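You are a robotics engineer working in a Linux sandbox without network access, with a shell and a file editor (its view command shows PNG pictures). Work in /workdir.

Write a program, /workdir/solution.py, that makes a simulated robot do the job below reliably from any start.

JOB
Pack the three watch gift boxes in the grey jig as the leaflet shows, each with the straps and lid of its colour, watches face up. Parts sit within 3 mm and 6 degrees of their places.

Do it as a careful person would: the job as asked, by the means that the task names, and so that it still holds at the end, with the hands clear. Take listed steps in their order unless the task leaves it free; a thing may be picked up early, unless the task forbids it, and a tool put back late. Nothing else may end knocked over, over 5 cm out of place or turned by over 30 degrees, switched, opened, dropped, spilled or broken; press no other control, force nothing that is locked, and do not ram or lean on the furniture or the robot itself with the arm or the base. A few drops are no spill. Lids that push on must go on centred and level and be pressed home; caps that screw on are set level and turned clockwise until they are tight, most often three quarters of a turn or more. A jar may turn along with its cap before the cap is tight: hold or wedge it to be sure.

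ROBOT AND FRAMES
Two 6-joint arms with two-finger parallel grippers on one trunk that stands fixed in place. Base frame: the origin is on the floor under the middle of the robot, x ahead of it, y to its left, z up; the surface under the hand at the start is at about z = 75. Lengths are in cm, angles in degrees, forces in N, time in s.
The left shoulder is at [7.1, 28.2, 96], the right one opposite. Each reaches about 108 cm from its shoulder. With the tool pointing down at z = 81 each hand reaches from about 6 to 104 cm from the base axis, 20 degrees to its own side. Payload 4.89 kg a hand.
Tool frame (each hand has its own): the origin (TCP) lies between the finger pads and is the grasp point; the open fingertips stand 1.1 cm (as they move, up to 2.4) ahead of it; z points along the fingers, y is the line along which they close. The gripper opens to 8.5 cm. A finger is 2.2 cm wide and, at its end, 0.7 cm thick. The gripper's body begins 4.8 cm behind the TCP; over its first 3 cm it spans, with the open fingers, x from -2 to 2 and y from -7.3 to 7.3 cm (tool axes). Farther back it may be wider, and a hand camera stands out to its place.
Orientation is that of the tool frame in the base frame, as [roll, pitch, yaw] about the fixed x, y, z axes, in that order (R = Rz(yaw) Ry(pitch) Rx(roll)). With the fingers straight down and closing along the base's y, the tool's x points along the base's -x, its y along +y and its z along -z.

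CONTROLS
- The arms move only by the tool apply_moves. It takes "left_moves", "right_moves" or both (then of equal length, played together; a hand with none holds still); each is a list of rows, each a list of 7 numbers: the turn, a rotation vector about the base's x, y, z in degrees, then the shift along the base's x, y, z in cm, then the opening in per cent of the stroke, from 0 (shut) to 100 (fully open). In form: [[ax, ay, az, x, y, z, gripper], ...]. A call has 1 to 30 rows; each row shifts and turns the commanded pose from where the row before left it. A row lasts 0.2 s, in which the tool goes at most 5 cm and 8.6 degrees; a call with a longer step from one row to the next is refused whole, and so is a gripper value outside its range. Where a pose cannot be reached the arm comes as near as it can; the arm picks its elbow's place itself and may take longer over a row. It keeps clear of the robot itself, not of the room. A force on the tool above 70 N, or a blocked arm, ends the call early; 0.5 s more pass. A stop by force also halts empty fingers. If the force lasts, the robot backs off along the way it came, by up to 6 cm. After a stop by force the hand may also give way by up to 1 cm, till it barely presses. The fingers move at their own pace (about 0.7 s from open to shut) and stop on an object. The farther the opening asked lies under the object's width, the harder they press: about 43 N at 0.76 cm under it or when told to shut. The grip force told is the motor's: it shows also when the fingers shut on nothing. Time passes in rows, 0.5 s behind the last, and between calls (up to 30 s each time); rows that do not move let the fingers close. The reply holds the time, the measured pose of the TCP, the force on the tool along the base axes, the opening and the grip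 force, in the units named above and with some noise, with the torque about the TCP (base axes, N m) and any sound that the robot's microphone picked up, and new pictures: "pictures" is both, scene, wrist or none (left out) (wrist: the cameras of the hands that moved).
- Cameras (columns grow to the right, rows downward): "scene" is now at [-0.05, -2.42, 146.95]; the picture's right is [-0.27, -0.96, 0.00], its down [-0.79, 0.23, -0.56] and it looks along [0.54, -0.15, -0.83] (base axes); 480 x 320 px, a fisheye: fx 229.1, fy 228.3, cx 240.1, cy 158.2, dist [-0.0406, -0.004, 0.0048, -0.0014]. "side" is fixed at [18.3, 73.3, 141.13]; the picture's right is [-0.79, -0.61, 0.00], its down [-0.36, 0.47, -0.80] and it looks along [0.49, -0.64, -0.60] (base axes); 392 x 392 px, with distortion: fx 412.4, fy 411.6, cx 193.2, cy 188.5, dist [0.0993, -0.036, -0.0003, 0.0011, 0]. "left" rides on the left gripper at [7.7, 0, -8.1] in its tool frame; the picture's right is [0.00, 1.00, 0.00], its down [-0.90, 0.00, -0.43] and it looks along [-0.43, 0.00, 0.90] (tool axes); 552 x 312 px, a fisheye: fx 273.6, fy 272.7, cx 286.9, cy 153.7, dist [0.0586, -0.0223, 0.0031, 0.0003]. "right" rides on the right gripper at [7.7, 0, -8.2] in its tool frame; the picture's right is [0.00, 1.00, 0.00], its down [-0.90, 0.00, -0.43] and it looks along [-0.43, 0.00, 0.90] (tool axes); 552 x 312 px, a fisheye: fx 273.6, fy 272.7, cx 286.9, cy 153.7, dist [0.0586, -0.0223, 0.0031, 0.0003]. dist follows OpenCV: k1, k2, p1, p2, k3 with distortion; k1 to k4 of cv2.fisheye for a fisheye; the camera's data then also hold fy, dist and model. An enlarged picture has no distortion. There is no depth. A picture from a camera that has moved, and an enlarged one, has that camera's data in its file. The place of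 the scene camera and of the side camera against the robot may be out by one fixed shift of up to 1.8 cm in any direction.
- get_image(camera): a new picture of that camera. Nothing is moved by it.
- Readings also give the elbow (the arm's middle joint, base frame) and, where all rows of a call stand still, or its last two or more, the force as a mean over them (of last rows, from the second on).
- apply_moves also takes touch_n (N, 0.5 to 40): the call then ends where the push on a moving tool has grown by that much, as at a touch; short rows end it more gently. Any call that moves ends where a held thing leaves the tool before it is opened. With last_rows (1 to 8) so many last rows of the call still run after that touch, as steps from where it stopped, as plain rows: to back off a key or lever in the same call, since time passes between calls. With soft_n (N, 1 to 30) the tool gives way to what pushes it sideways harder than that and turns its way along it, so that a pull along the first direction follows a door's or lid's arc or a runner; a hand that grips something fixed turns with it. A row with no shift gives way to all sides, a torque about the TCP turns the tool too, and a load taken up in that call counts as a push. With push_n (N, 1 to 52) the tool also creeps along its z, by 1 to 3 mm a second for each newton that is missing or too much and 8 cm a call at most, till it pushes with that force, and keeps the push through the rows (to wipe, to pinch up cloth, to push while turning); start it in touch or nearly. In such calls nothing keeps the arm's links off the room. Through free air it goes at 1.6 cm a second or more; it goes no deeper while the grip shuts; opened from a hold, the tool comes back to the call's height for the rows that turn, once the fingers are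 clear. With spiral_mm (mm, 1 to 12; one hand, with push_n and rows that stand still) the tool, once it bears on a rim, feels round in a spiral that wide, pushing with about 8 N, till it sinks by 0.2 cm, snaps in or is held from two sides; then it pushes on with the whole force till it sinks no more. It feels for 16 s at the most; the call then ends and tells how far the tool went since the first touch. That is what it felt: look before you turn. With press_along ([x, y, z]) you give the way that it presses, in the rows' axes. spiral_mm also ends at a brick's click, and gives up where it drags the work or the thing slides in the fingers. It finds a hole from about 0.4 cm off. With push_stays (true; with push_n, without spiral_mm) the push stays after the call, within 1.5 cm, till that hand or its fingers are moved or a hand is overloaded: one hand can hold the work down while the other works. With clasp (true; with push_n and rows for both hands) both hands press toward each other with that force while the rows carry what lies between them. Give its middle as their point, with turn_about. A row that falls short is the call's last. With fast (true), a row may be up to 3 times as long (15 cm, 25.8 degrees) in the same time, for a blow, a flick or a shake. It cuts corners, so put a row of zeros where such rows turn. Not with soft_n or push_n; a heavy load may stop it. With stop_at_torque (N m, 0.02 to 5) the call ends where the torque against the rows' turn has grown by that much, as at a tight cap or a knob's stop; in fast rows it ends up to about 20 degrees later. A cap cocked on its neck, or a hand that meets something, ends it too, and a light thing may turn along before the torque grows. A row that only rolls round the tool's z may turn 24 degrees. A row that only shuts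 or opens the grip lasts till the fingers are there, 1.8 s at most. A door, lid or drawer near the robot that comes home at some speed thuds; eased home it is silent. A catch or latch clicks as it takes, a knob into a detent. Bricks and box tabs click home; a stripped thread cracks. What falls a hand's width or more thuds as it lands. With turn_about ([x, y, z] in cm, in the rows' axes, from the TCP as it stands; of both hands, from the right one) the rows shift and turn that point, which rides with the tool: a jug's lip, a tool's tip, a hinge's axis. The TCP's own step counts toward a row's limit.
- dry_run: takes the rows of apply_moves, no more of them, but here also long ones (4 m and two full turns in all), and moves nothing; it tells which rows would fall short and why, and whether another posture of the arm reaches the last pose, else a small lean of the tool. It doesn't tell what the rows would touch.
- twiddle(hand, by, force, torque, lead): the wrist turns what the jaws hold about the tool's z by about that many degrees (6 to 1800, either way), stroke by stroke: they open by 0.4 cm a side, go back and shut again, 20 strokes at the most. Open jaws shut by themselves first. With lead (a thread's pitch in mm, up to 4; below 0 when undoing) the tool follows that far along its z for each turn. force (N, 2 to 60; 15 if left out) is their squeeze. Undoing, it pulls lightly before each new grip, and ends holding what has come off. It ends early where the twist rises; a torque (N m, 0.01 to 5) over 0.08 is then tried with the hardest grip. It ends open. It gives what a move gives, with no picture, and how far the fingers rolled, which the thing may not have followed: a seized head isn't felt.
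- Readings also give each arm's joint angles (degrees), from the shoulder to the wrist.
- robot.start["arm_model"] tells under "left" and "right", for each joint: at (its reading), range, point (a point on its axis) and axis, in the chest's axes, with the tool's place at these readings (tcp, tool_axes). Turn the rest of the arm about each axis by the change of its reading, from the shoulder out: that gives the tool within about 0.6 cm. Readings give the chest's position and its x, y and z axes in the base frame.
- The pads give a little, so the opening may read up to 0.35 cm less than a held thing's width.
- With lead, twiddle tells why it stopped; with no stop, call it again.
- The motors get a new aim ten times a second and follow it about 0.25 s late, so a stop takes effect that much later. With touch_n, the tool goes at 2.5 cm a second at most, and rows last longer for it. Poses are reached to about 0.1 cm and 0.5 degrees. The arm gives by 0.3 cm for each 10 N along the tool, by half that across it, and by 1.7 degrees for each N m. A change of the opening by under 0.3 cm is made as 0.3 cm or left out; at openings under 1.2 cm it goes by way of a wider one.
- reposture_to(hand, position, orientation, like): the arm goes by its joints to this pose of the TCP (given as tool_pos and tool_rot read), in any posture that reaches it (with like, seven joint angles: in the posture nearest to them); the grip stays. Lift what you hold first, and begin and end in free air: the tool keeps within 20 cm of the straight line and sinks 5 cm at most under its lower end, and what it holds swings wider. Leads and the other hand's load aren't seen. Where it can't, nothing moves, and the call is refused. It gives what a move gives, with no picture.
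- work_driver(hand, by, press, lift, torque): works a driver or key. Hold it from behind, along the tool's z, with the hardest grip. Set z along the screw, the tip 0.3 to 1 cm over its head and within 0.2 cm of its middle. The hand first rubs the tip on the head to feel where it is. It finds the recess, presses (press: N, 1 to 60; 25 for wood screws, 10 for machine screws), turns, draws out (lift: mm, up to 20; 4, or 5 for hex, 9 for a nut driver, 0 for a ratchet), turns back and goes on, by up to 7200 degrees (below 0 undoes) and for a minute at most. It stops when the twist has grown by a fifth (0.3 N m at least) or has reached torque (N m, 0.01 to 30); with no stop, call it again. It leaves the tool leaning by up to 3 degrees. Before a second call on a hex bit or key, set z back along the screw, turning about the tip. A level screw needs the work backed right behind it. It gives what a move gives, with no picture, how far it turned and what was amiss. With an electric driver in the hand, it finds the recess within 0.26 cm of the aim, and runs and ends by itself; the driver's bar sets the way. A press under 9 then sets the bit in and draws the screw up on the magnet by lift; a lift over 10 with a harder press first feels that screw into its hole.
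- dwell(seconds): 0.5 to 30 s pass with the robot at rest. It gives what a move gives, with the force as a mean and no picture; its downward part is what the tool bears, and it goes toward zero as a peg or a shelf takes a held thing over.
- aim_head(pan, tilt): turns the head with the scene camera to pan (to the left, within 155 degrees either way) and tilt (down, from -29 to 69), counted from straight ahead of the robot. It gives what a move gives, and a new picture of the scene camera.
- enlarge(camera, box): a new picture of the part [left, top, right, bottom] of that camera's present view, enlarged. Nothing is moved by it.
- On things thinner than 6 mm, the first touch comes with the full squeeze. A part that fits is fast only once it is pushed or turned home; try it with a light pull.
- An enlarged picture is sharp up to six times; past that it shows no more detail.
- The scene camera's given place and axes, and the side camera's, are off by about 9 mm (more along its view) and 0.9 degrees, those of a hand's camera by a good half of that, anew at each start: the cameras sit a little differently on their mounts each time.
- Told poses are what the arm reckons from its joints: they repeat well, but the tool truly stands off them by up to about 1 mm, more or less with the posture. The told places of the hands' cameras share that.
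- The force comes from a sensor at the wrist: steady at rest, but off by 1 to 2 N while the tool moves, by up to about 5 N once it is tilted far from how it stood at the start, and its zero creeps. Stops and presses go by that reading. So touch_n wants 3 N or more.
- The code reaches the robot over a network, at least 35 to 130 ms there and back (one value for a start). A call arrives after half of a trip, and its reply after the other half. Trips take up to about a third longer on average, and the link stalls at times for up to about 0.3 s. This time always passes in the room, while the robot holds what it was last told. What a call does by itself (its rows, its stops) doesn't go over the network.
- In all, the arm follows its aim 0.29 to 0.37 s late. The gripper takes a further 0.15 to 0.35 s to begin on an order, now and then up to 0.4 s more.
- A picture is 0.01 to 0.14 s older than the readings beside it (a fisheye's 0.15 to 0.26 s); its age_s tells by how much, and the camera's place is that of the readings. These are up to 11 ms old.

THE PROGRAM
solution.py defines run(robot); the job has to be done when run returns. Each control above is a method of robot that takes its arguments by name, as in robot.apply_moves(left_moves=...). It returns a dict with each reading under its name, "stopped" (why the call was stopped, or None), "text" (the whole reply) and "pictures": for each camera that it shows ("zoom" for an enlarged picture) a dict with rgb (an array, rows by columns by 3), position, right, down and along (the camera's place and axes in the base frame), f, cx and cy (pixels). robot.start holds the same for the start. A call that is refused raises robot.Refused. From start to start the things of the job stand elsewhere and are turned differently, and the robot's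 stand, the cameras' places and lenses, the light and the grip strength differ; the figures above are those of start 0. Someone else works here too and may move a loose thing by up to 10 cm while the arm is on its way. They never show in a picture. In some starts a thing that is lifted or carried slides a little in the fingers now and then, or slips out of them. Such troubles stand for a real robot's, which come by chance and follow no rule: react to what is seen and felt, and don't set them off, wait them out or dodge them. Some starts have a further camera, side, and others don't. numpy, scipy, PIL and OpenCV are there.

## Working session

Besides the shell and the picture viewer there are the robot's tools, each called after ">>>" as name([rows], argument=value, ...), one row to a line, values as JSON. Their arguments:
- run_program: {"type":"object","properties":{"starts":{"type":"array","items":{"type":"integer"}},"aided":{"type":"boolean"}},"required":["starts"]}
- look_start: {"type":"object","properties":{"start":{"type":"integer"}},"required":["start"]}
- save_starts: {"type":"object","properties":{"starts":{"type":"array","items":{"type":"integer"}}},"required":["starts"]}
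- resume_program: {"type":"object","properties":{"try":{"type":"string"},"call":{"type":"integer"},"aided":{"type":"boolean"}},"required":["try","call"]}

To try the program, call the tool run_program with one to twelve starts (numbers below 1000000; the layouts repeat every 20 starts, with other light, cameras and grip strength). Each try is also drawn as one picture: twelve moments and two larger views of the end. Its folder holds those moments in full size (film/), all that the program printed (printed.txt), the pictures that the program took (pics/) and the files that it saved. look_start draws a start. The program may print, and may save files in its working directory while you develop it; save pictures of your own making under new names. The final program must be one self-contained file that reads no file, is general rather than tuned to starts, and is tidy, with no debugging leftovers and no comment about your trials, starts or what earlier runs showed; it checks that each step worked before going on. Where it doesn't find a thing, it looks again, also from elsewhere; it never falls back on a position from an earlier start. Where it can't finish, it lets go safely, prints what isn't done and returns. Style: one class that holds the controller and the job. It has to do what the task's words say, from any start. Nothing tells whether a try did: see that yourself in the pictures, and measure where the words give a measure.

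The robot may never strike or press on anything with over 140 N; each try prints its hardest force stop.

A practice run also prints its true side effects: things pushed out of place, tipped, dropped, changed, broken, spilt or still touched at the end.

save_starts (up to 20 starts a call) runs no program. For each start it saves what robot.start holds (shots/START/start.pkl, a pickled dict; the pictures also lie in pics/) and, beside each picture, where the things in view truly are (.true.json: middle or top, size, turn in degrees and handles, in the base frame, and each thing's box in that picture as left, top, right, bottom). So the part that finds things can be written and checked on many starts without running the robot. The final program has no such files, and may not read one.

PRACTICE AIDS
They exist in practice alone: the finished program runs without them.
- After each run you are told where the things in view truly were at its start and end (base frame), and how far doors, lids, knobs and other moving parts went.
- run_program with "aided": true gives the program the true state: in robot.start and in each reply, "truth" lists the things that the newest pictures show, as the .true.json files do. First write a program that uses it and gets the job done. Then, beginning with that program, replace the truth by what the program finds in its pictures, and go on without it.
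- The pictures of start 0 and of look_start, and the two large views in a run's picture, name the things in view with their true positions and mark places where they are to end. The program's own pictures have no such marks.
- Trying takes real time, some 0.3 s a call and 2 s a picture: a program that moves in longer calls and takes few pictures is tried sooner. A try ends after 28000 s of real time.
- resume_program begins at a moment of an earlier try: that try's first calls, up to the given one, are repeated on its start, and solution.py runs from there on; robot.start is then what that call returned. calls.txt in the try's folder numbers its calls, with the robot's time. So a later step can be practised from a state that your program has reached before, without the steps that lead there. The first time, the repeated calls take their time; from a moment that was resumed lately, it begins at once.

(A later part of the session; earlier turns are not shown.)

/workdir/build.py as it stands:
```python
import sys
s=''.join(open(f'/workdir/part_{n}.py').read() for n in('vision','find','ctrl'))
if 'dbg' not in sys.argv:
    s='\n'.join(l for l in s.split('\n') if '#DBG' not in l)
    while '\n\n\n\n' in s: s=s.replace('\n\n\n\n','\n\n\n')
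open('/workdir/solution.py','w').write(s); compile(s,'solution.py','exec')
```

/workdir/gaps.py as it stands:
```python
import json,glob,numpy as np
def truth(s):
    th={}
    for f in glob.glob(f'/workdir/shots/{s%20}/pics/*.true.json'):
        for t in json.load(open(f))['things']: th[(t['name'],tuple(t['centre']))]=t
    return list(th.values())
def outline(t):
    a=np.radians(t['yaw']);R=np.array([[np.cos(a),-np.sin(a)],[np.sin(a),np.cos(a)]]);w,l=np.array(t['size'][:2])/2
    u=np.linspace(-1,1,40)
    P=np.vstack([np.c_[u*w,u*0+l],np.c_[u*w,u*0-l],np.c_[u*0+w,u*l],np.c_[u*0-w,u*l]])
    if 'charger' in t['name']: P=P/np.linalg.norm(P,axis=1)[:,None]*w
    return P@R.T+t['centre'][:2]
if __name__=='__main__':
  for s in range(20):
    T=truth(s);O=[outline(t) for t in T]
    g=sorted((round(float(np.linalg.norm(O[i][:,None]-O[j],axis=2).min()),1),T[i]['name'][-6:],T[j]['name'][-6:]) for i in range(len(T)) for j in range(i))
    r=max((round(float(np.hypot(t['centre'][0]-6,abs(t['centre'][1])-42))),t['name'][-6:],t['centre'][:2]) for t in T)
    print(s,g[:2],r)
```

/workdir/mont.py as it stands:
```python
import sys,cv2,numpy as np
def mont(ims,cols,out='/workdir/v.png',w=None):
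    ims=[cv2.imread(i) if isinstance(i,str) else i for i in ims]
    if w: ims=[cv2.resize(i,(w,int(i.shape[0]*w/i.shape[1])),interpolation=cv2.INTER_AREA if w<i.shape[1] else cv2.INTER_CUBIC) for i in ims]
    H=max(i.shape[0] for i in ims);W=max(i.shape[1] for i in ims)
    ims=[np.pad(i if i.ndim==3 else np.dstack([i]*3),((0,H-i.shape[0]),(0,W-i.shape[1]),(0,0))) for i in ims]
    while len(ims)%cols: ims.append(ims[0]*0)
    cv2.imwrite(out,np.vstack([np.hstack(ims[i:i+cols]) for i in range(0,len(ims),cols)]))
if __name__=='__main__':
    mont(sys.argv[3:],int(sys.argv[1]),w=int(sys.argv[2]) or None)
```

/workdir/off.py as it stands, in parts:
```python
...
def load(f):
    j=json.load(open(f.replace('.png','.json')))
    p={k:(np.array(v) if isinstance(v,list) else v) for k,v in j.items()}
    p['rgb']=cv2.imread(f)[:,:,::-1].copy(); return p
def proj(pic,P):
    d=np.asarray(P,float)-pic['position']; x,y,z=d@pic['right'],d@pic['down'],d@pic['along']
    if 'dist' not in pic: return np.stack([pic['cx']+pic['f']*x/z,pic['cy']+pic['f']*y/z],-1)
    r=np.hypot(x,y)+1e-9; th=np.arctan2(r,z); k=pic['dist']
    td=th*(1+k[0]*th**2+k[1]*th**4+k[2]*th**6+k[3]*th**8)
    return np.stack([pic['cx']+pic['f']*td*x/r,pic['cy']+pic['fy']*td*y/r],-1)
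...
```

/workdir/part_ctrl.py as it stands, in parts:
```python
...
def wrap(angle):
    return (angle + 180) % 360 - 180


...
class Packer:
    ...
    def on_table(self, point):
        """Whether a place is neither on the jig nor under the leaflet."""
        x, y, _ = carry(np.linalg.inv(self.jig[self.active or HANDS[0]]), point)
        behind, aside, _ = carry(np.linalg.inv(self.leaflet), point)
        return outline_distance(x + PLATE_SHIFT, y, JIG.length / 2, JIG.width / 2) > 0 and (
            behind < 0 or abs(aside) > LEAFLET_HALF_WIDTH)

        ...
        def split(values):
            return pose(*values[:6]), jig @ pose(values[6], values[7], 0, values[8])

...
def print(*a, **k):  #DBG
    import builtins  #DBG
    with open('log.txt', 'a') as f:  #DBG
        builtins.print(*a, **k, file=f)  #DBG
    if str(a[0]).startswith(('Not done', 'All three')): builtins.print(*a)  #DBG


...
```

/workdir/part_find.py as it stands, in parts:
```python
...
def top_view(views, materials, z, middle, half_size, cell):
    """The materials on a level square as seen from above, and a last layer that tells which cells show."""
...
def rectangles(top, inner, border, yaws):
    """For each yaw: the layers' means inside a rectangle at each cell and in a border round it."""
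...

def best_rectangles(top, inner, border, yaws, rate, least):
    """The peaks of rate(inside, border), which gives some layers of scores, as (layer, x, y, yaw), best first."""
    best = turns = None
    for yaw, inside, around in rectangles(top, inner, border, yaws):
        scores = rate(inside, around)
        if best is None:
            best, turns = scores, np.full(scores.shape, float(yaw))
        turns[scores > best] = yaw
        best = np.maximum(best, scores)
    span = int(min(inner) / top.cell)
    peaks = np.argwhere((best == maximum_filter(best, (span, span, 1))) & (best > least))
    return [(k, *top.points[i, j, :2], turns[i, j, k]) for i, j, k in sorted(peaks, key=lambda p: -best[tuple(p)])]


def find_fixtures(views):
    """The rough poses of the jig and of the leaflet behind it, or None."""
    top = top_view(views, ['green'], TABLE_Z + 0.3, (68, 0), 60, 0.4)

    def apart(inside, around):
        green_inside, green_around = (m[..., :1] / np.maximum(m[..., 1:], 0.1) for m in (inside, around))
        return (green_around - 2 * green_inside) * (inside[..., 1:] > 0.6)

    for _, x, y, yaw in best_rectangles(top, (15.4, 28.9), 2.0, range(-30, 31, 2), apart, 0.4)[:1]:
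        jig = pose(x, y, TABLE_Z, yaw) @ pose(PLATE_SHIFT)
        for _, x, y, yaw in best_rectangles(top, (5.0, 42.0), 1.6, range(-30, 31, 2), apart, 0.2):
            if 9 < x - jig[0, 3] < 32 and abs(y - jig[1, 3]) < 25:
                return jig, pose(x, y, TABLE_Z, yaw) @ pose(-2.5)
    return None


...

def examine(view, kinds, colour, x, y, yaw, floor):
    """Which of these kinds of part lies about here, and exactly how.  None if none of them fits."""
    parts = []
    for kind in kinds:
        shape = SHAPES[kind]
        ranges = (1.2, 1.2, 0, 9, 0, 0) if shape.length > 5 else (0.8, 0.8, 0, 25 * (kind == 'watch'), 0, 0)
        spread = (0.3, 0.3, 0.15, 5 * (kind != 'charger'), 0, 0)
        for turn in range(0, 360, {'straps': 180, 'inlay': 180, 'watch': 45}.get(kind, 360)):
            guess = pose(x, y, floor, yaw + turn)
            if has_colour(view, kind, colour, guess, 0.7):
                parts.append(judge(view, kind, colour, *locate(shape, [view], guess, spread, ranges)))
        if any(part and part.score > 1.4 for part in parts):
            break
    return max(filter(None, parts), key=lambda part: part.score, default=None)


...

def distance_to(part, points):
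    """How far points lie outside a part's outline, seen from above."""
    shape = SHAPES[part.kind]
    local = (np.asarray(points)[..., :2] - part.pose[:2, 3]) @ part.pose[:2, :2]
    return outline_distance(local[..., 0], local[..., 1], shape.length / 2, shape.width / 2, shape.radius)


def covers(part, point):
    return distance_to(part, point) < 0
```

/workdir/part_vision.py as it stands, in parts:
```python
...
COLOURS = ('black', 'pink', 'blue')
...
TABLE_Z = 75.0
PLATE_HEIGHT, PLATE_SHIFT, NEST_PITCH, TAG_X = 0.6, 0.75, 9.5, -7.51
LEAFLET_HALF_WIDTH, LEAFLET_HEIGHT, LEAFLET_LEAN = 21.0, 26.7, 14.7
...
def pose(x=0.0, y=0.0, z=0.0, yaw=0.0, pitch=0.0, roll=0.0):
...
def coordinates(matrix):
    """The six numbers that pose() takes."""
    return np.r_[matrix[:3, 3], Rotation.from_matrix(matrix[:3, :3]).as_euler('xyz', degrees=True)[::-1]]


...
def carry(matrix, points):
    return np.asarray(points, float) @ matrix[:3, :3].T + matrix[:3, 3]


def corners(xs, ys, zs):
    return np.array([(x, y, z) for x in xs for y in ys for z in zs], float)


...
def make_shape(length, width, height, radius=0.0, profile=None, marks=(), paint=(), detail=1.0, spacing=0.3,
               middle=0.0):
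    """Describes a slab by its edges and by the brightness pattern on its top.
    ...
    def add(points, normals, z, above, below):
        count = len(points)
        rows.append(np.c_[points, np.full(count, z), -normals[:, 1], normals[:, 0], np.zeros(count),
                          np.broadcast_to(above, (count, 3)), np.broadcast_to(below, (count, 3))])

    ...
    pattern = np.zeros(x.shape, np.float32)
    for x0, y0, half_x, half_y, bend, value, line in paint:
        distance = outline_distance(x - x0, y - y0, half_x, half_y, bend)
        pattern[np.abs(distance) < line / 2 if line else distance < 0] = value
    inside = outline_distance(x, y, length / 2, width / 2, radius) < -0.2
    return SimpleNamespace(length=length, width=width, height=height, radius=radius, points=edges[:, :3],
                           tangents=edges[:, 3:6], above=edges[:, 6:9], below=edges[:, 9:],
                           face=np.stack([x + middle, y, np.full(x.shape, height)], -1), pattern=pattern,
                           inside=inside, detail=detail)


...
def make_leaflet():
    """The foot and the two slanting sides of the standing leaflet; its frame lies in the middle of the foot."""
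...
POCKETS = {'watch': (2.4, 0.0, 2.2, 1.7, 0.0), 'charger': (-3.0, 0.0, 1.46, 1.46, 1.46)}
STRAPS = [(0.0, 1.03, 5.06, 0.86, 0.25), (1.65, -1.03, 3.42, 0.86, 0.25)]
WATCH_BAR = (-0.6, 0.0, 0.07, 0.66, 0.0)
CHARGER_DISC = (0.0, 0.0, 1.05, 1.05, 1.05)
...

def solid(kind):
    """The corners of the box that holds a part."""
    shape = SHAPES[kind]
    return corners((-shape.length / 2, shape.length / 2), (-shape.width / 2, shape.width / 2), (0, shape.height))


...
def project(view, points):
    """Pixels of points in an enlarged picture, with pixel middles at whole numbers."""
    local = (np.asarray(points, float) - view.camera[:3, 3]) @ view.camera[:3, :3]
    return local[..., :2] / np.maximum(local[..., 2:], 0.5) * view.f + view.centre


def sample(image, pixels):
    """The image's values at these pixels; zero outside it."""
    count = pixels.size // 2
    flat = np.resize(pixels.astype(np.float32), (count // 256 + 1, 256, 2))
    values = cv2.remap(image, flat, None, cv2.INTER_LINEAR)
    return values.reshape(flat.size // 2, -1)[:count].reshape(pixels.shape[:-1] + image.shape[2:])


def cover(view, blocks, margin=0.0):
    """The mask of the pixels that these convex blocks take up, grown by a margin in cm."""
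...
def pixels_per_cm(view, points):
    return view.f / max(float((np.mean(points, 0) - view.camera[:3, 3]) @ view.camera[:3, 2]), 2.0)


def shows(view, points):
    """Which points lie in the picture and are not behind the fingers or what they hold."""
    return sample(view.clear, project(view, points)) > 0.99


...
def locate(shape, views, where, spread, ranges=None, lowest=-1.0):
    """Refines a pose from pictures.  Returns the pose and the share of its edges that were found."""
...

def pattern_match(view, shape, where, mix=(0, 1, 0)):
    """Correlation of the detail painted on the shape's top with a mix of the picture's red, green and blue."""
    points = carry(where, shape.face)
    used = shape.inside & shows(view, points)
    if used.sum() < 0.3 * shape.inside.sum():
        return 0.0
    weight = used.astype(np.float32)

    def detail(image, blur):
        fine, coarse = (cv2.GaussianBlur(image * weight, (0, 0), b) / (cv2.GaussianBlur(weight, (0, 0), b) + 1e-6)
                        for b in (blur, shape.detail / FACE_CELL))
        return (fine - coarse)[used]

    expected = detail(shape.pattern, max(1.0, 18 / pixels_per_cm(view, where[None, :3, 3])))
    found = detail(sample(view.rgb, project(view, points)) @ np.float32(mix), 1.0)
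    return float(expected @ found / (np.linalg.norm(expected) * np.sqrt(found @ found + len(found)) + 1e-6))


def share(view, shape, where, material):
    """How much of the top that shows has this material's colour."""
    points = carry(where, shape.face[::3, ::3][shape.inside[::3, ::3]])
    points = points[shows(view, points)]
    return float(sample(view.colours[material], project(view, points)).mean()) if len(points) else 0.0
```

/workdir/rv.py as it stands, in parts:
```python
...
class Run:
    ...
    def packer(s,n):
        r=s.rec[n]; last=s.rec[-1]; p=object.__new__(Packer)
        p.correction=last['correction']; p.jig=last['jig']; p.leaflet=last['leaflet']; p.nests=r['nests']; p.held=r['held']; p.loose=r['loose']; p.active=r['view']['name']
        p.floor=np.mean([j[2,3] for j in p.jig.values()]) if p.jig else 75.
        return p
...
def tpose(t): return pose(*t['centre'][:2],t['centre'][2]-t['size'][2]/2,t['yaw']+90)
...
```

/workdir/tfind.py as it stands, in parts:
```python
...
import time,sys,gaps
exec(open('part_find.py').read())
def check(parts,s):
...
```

```bash
cd /workdir && python3 - <<'E'
from rv import *
import off
from gaps import truth
# colour of known materials in the start pictures of the hand cameras
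rows={}
for s in range(20):
    for cam in('left','right'):
        p=off.load(f'shots/{s}/pics/000_{cam}.png'); out=[]
        for t in truth(s):
            T=tpose(t); h=t['size'][2]
            pts={'charger':[(0,0,h)],'lid':[(4,0,h),(-4,0,h)],'inlay':[(-.7,0,h)]}.get(t['name'].split()[-1])
            if not pts: continue
            u=off.proj(p,carry(T,pts))
            d=carry(T,pts)-p['position']
            if (d@p['along']>0).all() and (u>(60,8)).all() and (u<(500,200)).all():
                c=np.mean([p['rgb'][int(b)-1:int(b)+2,int(a)-1:int(a)+2].reshape(-1,3).mean(0) for a,b in u],0); l=np.log(c+8)
                rows.setdefault(t['name'],[]).append((c.max(),l[0]-l[1],l[2]-l[1]))
for k,r in rows.items():
    r=np.array(r); print(k,len(r),np.percentile(r,[0,10,50,90,100],axis=0).T.tolist().__repr__() if 0 else ''); print(np.percentile(r,[0,10,50,90,100],axis=0).T)
E
```

```text
round white charger 37 
[[104.   159.98 197.11 248.31 254.78]
 [ -0.31  -0.03   0.     0.03   0.05]
 [ -0.31  -0.03   0.02   0.06   0.09]]
pink box lid 9 
[[190.72 200.9  245.67 254.6  254.78]
 [  0.19   0.28   0.44   0.51   0.53]
 [  0.08   0.1    0.13   0.17   0.2 ]]
brown box inlay 44 
[[127.78 133.96 178.39 236.53 255.  ]
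 [  0.12   0.19   0.22   0.27   0.29]
 [ -0.45  -0.39  -0.35  -0.28  -0.19]]
black box lid 7 
[[40.72 47.86 61.44 65.14 67.61]
 [-0.04 -0.04  0.02  0.03  0.04]
 [-0.01  0.01  0.03  0.11  0.11]]
```

```bash
cd /workdir && mkdir -p old && cp part_*.py old/ && python3 - <<'E'
s=open('part_vision.py').read()
s=s.replace("PLATE_HEIGHT, PLATE_SHIFT, NEST_PITCH, TAG_X = 0.6, 0.75, 9.5, -7.51","PLATE_HEIGHT, PLATE_SHIFT, NEST_PITCH, TAG_X = 0.6, 0.75, 9.5, -7.49")
a=s.index("WATCH_BAR = "); b=s.index("def solid(kind)")
s=s[:a]+'''WATCH_SCREEN, WATCH_BAR = (0.0, 0.0, 1.54, 1.3, 0.0), (-0.56, 0.0, 0.065, 0.65, 0.0)
CHARGER_DISC = (0.0, 0.0, 1.05, 1.05, 1.05)
SHAPES = {
    'bottom': make_shape(12.0, 5.4, 1.9, marks=[(0.0, 0.0, 5.85, 2.55, 0.0)]),
    'straps': make_shape(11.0, 4.5, 1.0, marks=STRAPS,
                         paint=[strap + (-1, 0) for strap in STRAPS] + [(-2.28, -1.03, 0.55, 0.94, 0.0, -0.5, 0)]),
    'inlay': make_shape(11.5, 4.9, 2.0, marks=POCKETS.values(), paint=[p + (-1, 0) for p in POCKETS.values()]),
    'watch': make_shape(3.8, 3.2, 1.15, 0.7, [(0.2, 1.15), (0.06, 1.09), (0.0, 0.95), (0.0, 0.25), (0.2, 0.0)],
                        marks=[WATCH_SCREEN, WATCH_BAR], detail=0.5, spacing=0.12,
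                        paint=[WATCH_BAR + (1, 0), (0.19, 0.0, 0.27, 1.0, 0.0, 0.6, 0)]),
    'charger': make_shape(2.8, 2.8, 1.0, 1.4, [(0.0, 0.94), (0.0, 0.24)], marks=[CHARGER_DISC],
                          paint=[CHARGER_DISC + (-1, 0)], spacing=0.12),
    'lid': make_shape(12.0, 5.4, 2.4, paint=[(2.15, 0.0, 0.8, 0.79, 0.1, 1, 0.08), (-2.15, 0.0, 0.8, 0.79, 0.1, 1, 0.08),
                                             (0.0, 0.0, 1.35, 1.31, 0.3, 1, 0.12), (0.0, 0.0, 0.78, 0.0, 0.0, 1, 0.08)],
                      detail=0.25),
}
JIG = make_shape(15.5, 28.98, PLATE_HEIGHT, profile=[(0.1, 0.6), (0.03, 0.57), (0.0, 0.5), (0.0, 0.0)],
                 marks=[(TAG_X, k * NEST_PITCH, 0.64, 2.8, 0.0) for k in (-1, 0, 1)], spacing=0.5, middle=-PLATE_SHIFT)
LEAFLET = make_leaflet()
WATCH_CYAN = make_shape(3.8, 3.2, 1.15, 0.7, paint=[WATCH_BAR + (1, 0)], detail=0.5)


'''+s[b:]
s=s.replace('''def pattern_match(''','''def without(view, blocks):
    """The picture with what lies behind these convex blocks marked as hidden."""
    return SimpleNamespace(**{**vars(view), 'clear': view.clear * ~cover(view, blocks, 0.06)})


def stack_shape(view, layers, origin):
    """One shape, in the frame origin, of the top edges that show of things piled up: (shape, pose) from the top down."""
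    rows = []
    for shape, where in layers:
        local = np.linalg.inv(origin) @ where
        used = (shape.points[:, 2] > shape.height - 0.25) & shows(view, carry(where, shape.points))
        vectors = [vector @ local[:3, :3].T for vector in (shape.tangents, shape.above, shape.below)]
        rows.append(np.hstack([carry(local, shape.points), *vectors])[used])
        view = without(view, [carry(where, shape.points)])
    return SimpleNamespace(**dict(zip(('points', 'tangents', 'above', 'below'), np.hsplit(np.vstack(rows), 4))))


def pattern_match(''')
open('part_vision.py','w').write(s)

s=open('part_find.py').read()
a=s.index("def best_rectangles"); b=s.index("def find_fixtures")
s=s[:a]+'''def peaks(scores_by_yaw, points, span, least):
    """The peaks in layers of scores, given for each yaw, as (layer, x, y, yaw), best first."""
    best = turns = None
    for yaw, scores in scores_by_yaw:
        if best is None:
            best, turns = scores, np.full(scores.shape, float(yaw))
        turns[scores > best] = yaw
        best = np.maximum(best, scores)
    cells = np.argwhere((best == maximum_filter(best, (span, span, 1))) & (best > least))
    return [(k, *points[i, j, :2], turns[i, j, k]) for i, j, k in sorted(cells, key=lambda cell: -best[tuple(cell)])]


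def best_rectangles(top, inner, border, yaws, rate, least):
    """The peaks of rate(inside, border), which gives some layers of scores."""
    scores = ((yaw, rate(inside, around)) for yaw, inside, around in rectangles(top, inner, border, yaws))
    return peaks(scores, top.points, int(min(inner) / top.cell), least)


def best_outlines(view, shape, floor, middle, radius, yaws, least):
    """The peaks of how well the picture's edges run along those on the top of a shape that lies at this height."""
    cell = 0.2 if shape.length > 5 else 0.13
    steps = np.arange(-radius - shape.length / 2, radius + shape.length / 2, cell)
    points = corners(middle[0] + steps, middle[1] + steps, (floor + shape.height,)).reshape(len(steps), len(steps), 3)
    blur = 0.5 * cell * pixels_per_cm(view, points[len(steps) // 2])
    image = sample(cv2.GaussianBlur(np.sqrt(view.rgb + 20), (0, 0), blur), project(view, points))
    along_x, along_y = np.gradient(cv2.GaussianBlur(image, (0, 0), 1.0), axis=(0, 1))
    field = ((along_x + 1j * along_y) ** 2).sum(2) * shows(view, points)
    field /= np.abs(field) + 0.05
    used = (shape.above[:, 2] == 1) & (shape.below[:, 2] == -1) | (shape.points[:, 2] == shape.rim)
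    half = int(np.hypot(shape.length, shape.width) / 2 / cell) + 1

    def scores(yaw):
        kernel = np.zeros((2 * half + 1,) * 2, np.complex64)
        cells = np.rint(carry(pose(yaw=yaw), shape.points[used])[:, :2] / cell).astype(int) + half
        np.add.at(kernel, tuple(cells.T), -(carry(pose(yaw=yaw), shape.tangents[used]) @ (1, 1j, 0)) ** 2 / used.sum())
        return sum(cv2.filter2D(part(field).copy(), -1, part(kernel).copy()) for part in (np.real, np.imag))[..., None]

    return peaks(((yaw, scores(yaw)) for yaw in yaws), points, int(0.7 * shape.width / cell), least)


'''+s[b:]
a=s.index("def examine"); b=s.index("def distance_to")
s=s[:a]+'''def ways_round(kind):
    """The turns that leave a part's outline much as it is, but not its face."""
    return {'straps': (0, 180), 'inlay': (0, 180), 'watch': (0, 180, 90, 270)}.get(kind, (0,))


def examine(view, kinds, colour, guess):
    """Which of these kinds of part lies flat about here, and exactly how.  None if none of them fits."""
    parts = []
    for kind in kinds:
        shape = SHAPES[kind]
        ranges = (1.2, 1.2, 0, 9, 0, 0) if shape.length > 5 else (0.6, 0.6, 0, 15 * (kind == 'watch'), 0, 0)
        spread = (0.3, 0.3, 0.15, 5 * (kind != 'charger'), 0, 0)
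        for turn in ways_round(kind):
            if has_colour(view, kind, colour, guess @ pose(yaw=turn), 0.7):
                parts.append(judge(view, kind, colour, *locate(shape, [view], guess @ pose(yaw=turn), spread, ranges)))
        if any(part and part.score > 1.4 for part in parts):
            break
    return max(filter(None, parts), key=lambda part: part.score, default=None)


def has_colour(view, kind, colour, where, leniency=1.0):
    """Whether the top at this pose shows the materials that such a part has.  Black may shine, so it counts as grey."""
    def amount(material):
        return share(view, SHAPES[kind], where, material) / leniency

    if kind == 'straps':
        return amount('neutral') > 0.85 if colour == 'black' else amount(colour) > 0.25 and amount('neutral') > 0.1
    if kind == 'watch':
        return amount('neutral') + amount('blue') > 0.8
    if kind == 'charger':
        return amount('white') > 0.7
    return amount({None: 'brown', 'black': 'neutral'}.get(colour, colour)) > 0.7


def judge(view, kind, colour, where, support):
    """The part with a score, if the picture bears out its colour, edges and pattern at this pose."""
    shape = SHAPES[kind]
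    if support < (0.45 if kind == 'bottom' else 0.25) or shows(view, carry(where, shape.face[::5, ::5])).mean() < 0.85:
        return None
    if kind == 'bottom':
        logo = pattern_match(view, SHAPES['lid'], where @ pose(z=shape.height - SHAPES['lid'].height))
        match = 0.7 - max(logo, 0) - 0.5 * share(view, shape, where, 'white')
    else:
        match = pattern_match(view, shape, where)
    if kind == 'watch':
        match = min(match, pattern_match(view, WATCH_CYAN, where, (-1, 0.5, 0.5))) + 0.1
    if kind == 'charger':
        match = max(match, support)
    if match < 0.5 or not has_colour(view, kind, colour, where):
        return None
    return SimpleNamespace(kind=kind, colour=colour, pose=where, score=support + match, support=support, match=match,
                           flat=True)


def find_parts(view, middle, radius, floor):
    """The parts that show whole in this picture, within radius of a point and lying flat at this height."""
    top = top_view([view], ('neutral', 'pink', 'blue', 'brown'), floor + 1.5, middle, radius + 7, 0.25)

    def long_part(inside, around):
        contrast = inside - around - (1 - around[..., 4:])
        pale = np.maximum(contrast[..., :1], 0) * np.float32([0, 1, 1, 0])
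        return (contrast[..., :4] + pale) * (inside[..., :4] > 0.3)

    guesses = [(('inlay',) if k == 3 else ('lid', 'straps', 'bottom'), None if k == 3 else COLOURS[k], x, y, yaw)
               for k, x, y, yaw in best_rectangles(top, (11.8, 5.2), 1.0, range(0, 180, 6), long_part, 0.4)]
    for kind, yaws in (('charger', (0,)), ('watch', range(0, 180, 12))):
        guesses += [((kind,), None, x, y, yaw)
                    for _, x, y, yaw in best_outlines(view, SHAPES[kind], floor, middle, radius, yaws, 0.3)[:12]]
    parts = []
    for kinds, colour, x, y, yaw in guesses:
        if np.hypot(x - middle[0], y - middle[1]) < radius and not any(covers(part, (x, y)) for part in parts):
            parts += filter(None, [examine(view, kinds, colour, pose(x, y, floor, yaw))])
    return parts


def find_stray(views, kind, colour, middle, radius, floor):
    return []


'''+s[b:]
open('part_find.py','w').write(s)
s=open('part_vision.py').read()
s=s.replace("inside=inside, detail=detail)","inside=inside, detail=detail, rim=max(z for inset, z in profile if inset == 0))")
open('part_vision.py','w').write(s)
E
python3 build.py dbg
cat > tfind2.py <<'E'
from rv import *
from gaps import truth
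import time
def check(R,ns):
    T=truth(R.start); hit={i:[] for i in range(len(T))}; extra=[]; t0=time.time()
    for n in ns:
        v=R.view(n); p=R.packer(30)
        for q in find_parts(v,carry(v.hand,(4,0,0))[:2],30,p.floor):
            if not p.on_table(q.pose[:3,3]): continue
            d=[np.hypot(*(q.pose[:2,3]-t['centre'][:2])) for t in T]; i=int(np.argmin(d)); nm=T[i]['name']
            ok=d[i]<1 and {'straps':'strap'}.get(q.kind,q.kind) in nm and (not q.colour or q.colour in nm)
            dy=wrap(coordinates(q.pose)[3]-T[i]['yaw']-90)
            if ok and q.kind in('straps','inlay','watch') and abs(dy)>8: ok=False
            if ok: hit[i].append(round(q.score,2))
            else: extra.append((n,q.kind,q.colour,*q.pose[:2,3].round(1).tolist(),round(q.support,2),round(q.match,2),nm if d[i]<4 else ''))
    print(R.dir[-12:],'%.1fs/view'%((time.time()-t0)/len(ns)),'missed',[(T[i]['name'],T[i]['centre'][:2]) for i in hit if not hit[i]],'hits',sum(map(len,hit.values())),'weakest',sorted(max(h) for h in hit.values() if h)[:3])
    for e in extra: print('  ',e)
if __name__=='__main__':
    for name in sys.argv[1:]: check(Run(name),list(range(1,13))+[18])
E
python3 tfind2.py 008 009
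```

```text
s/008_start1 1.9s/view missed [] hits 42 weakest [1.36, 1.42, 1.42]
   (1, 'bottom', 'blue', 64.1, 34.2, 0.53, 0.53, '')
   (2, 'lid', 'blue', 65.6, 33.8, 0.95, 0.9, '')
   (4, 'lid', 'blue', 65.6, 33.7, 0.9, 0.9, '')
   (5, 'lid', 'blue', 65.6, 33.7, 0.95, 0.89, '')
   (6, 'charger', None, 40.9, -4.8, 0.73, 0.94, '')
   (8, 'straps', 'blue', 50.0, -31.1, 0.61, 0.54, 'blue strap pack')
   (11, 'straps', 'blue', 49.4, -31.1, 0.52, 0.63, 'blue strap pack')
   (12, 'charger', None, 41.0, -5.0, 0.77, 0.92, '')
s/009_start2 1.7s/view missed [] hits 45 weakest [1.35, 1.37, 1.38]
   (2, 'lid', 'blue', 64.3, 27.6, 0.94, 0.92, '')
   (4, 'lid', 'blue', 64.4, 27.4, 0.9, 0.9, '')
   (5, 'lid', 'blue', 64.3, 27.5, 0.83, 0.92, '')
   (6, 'lid', 'blue', 64.2, 27.5, 0.75, 0.91, '')
   (12, 'charger', None, 37.6, -13.0, 0.79, 0.84, '')
```

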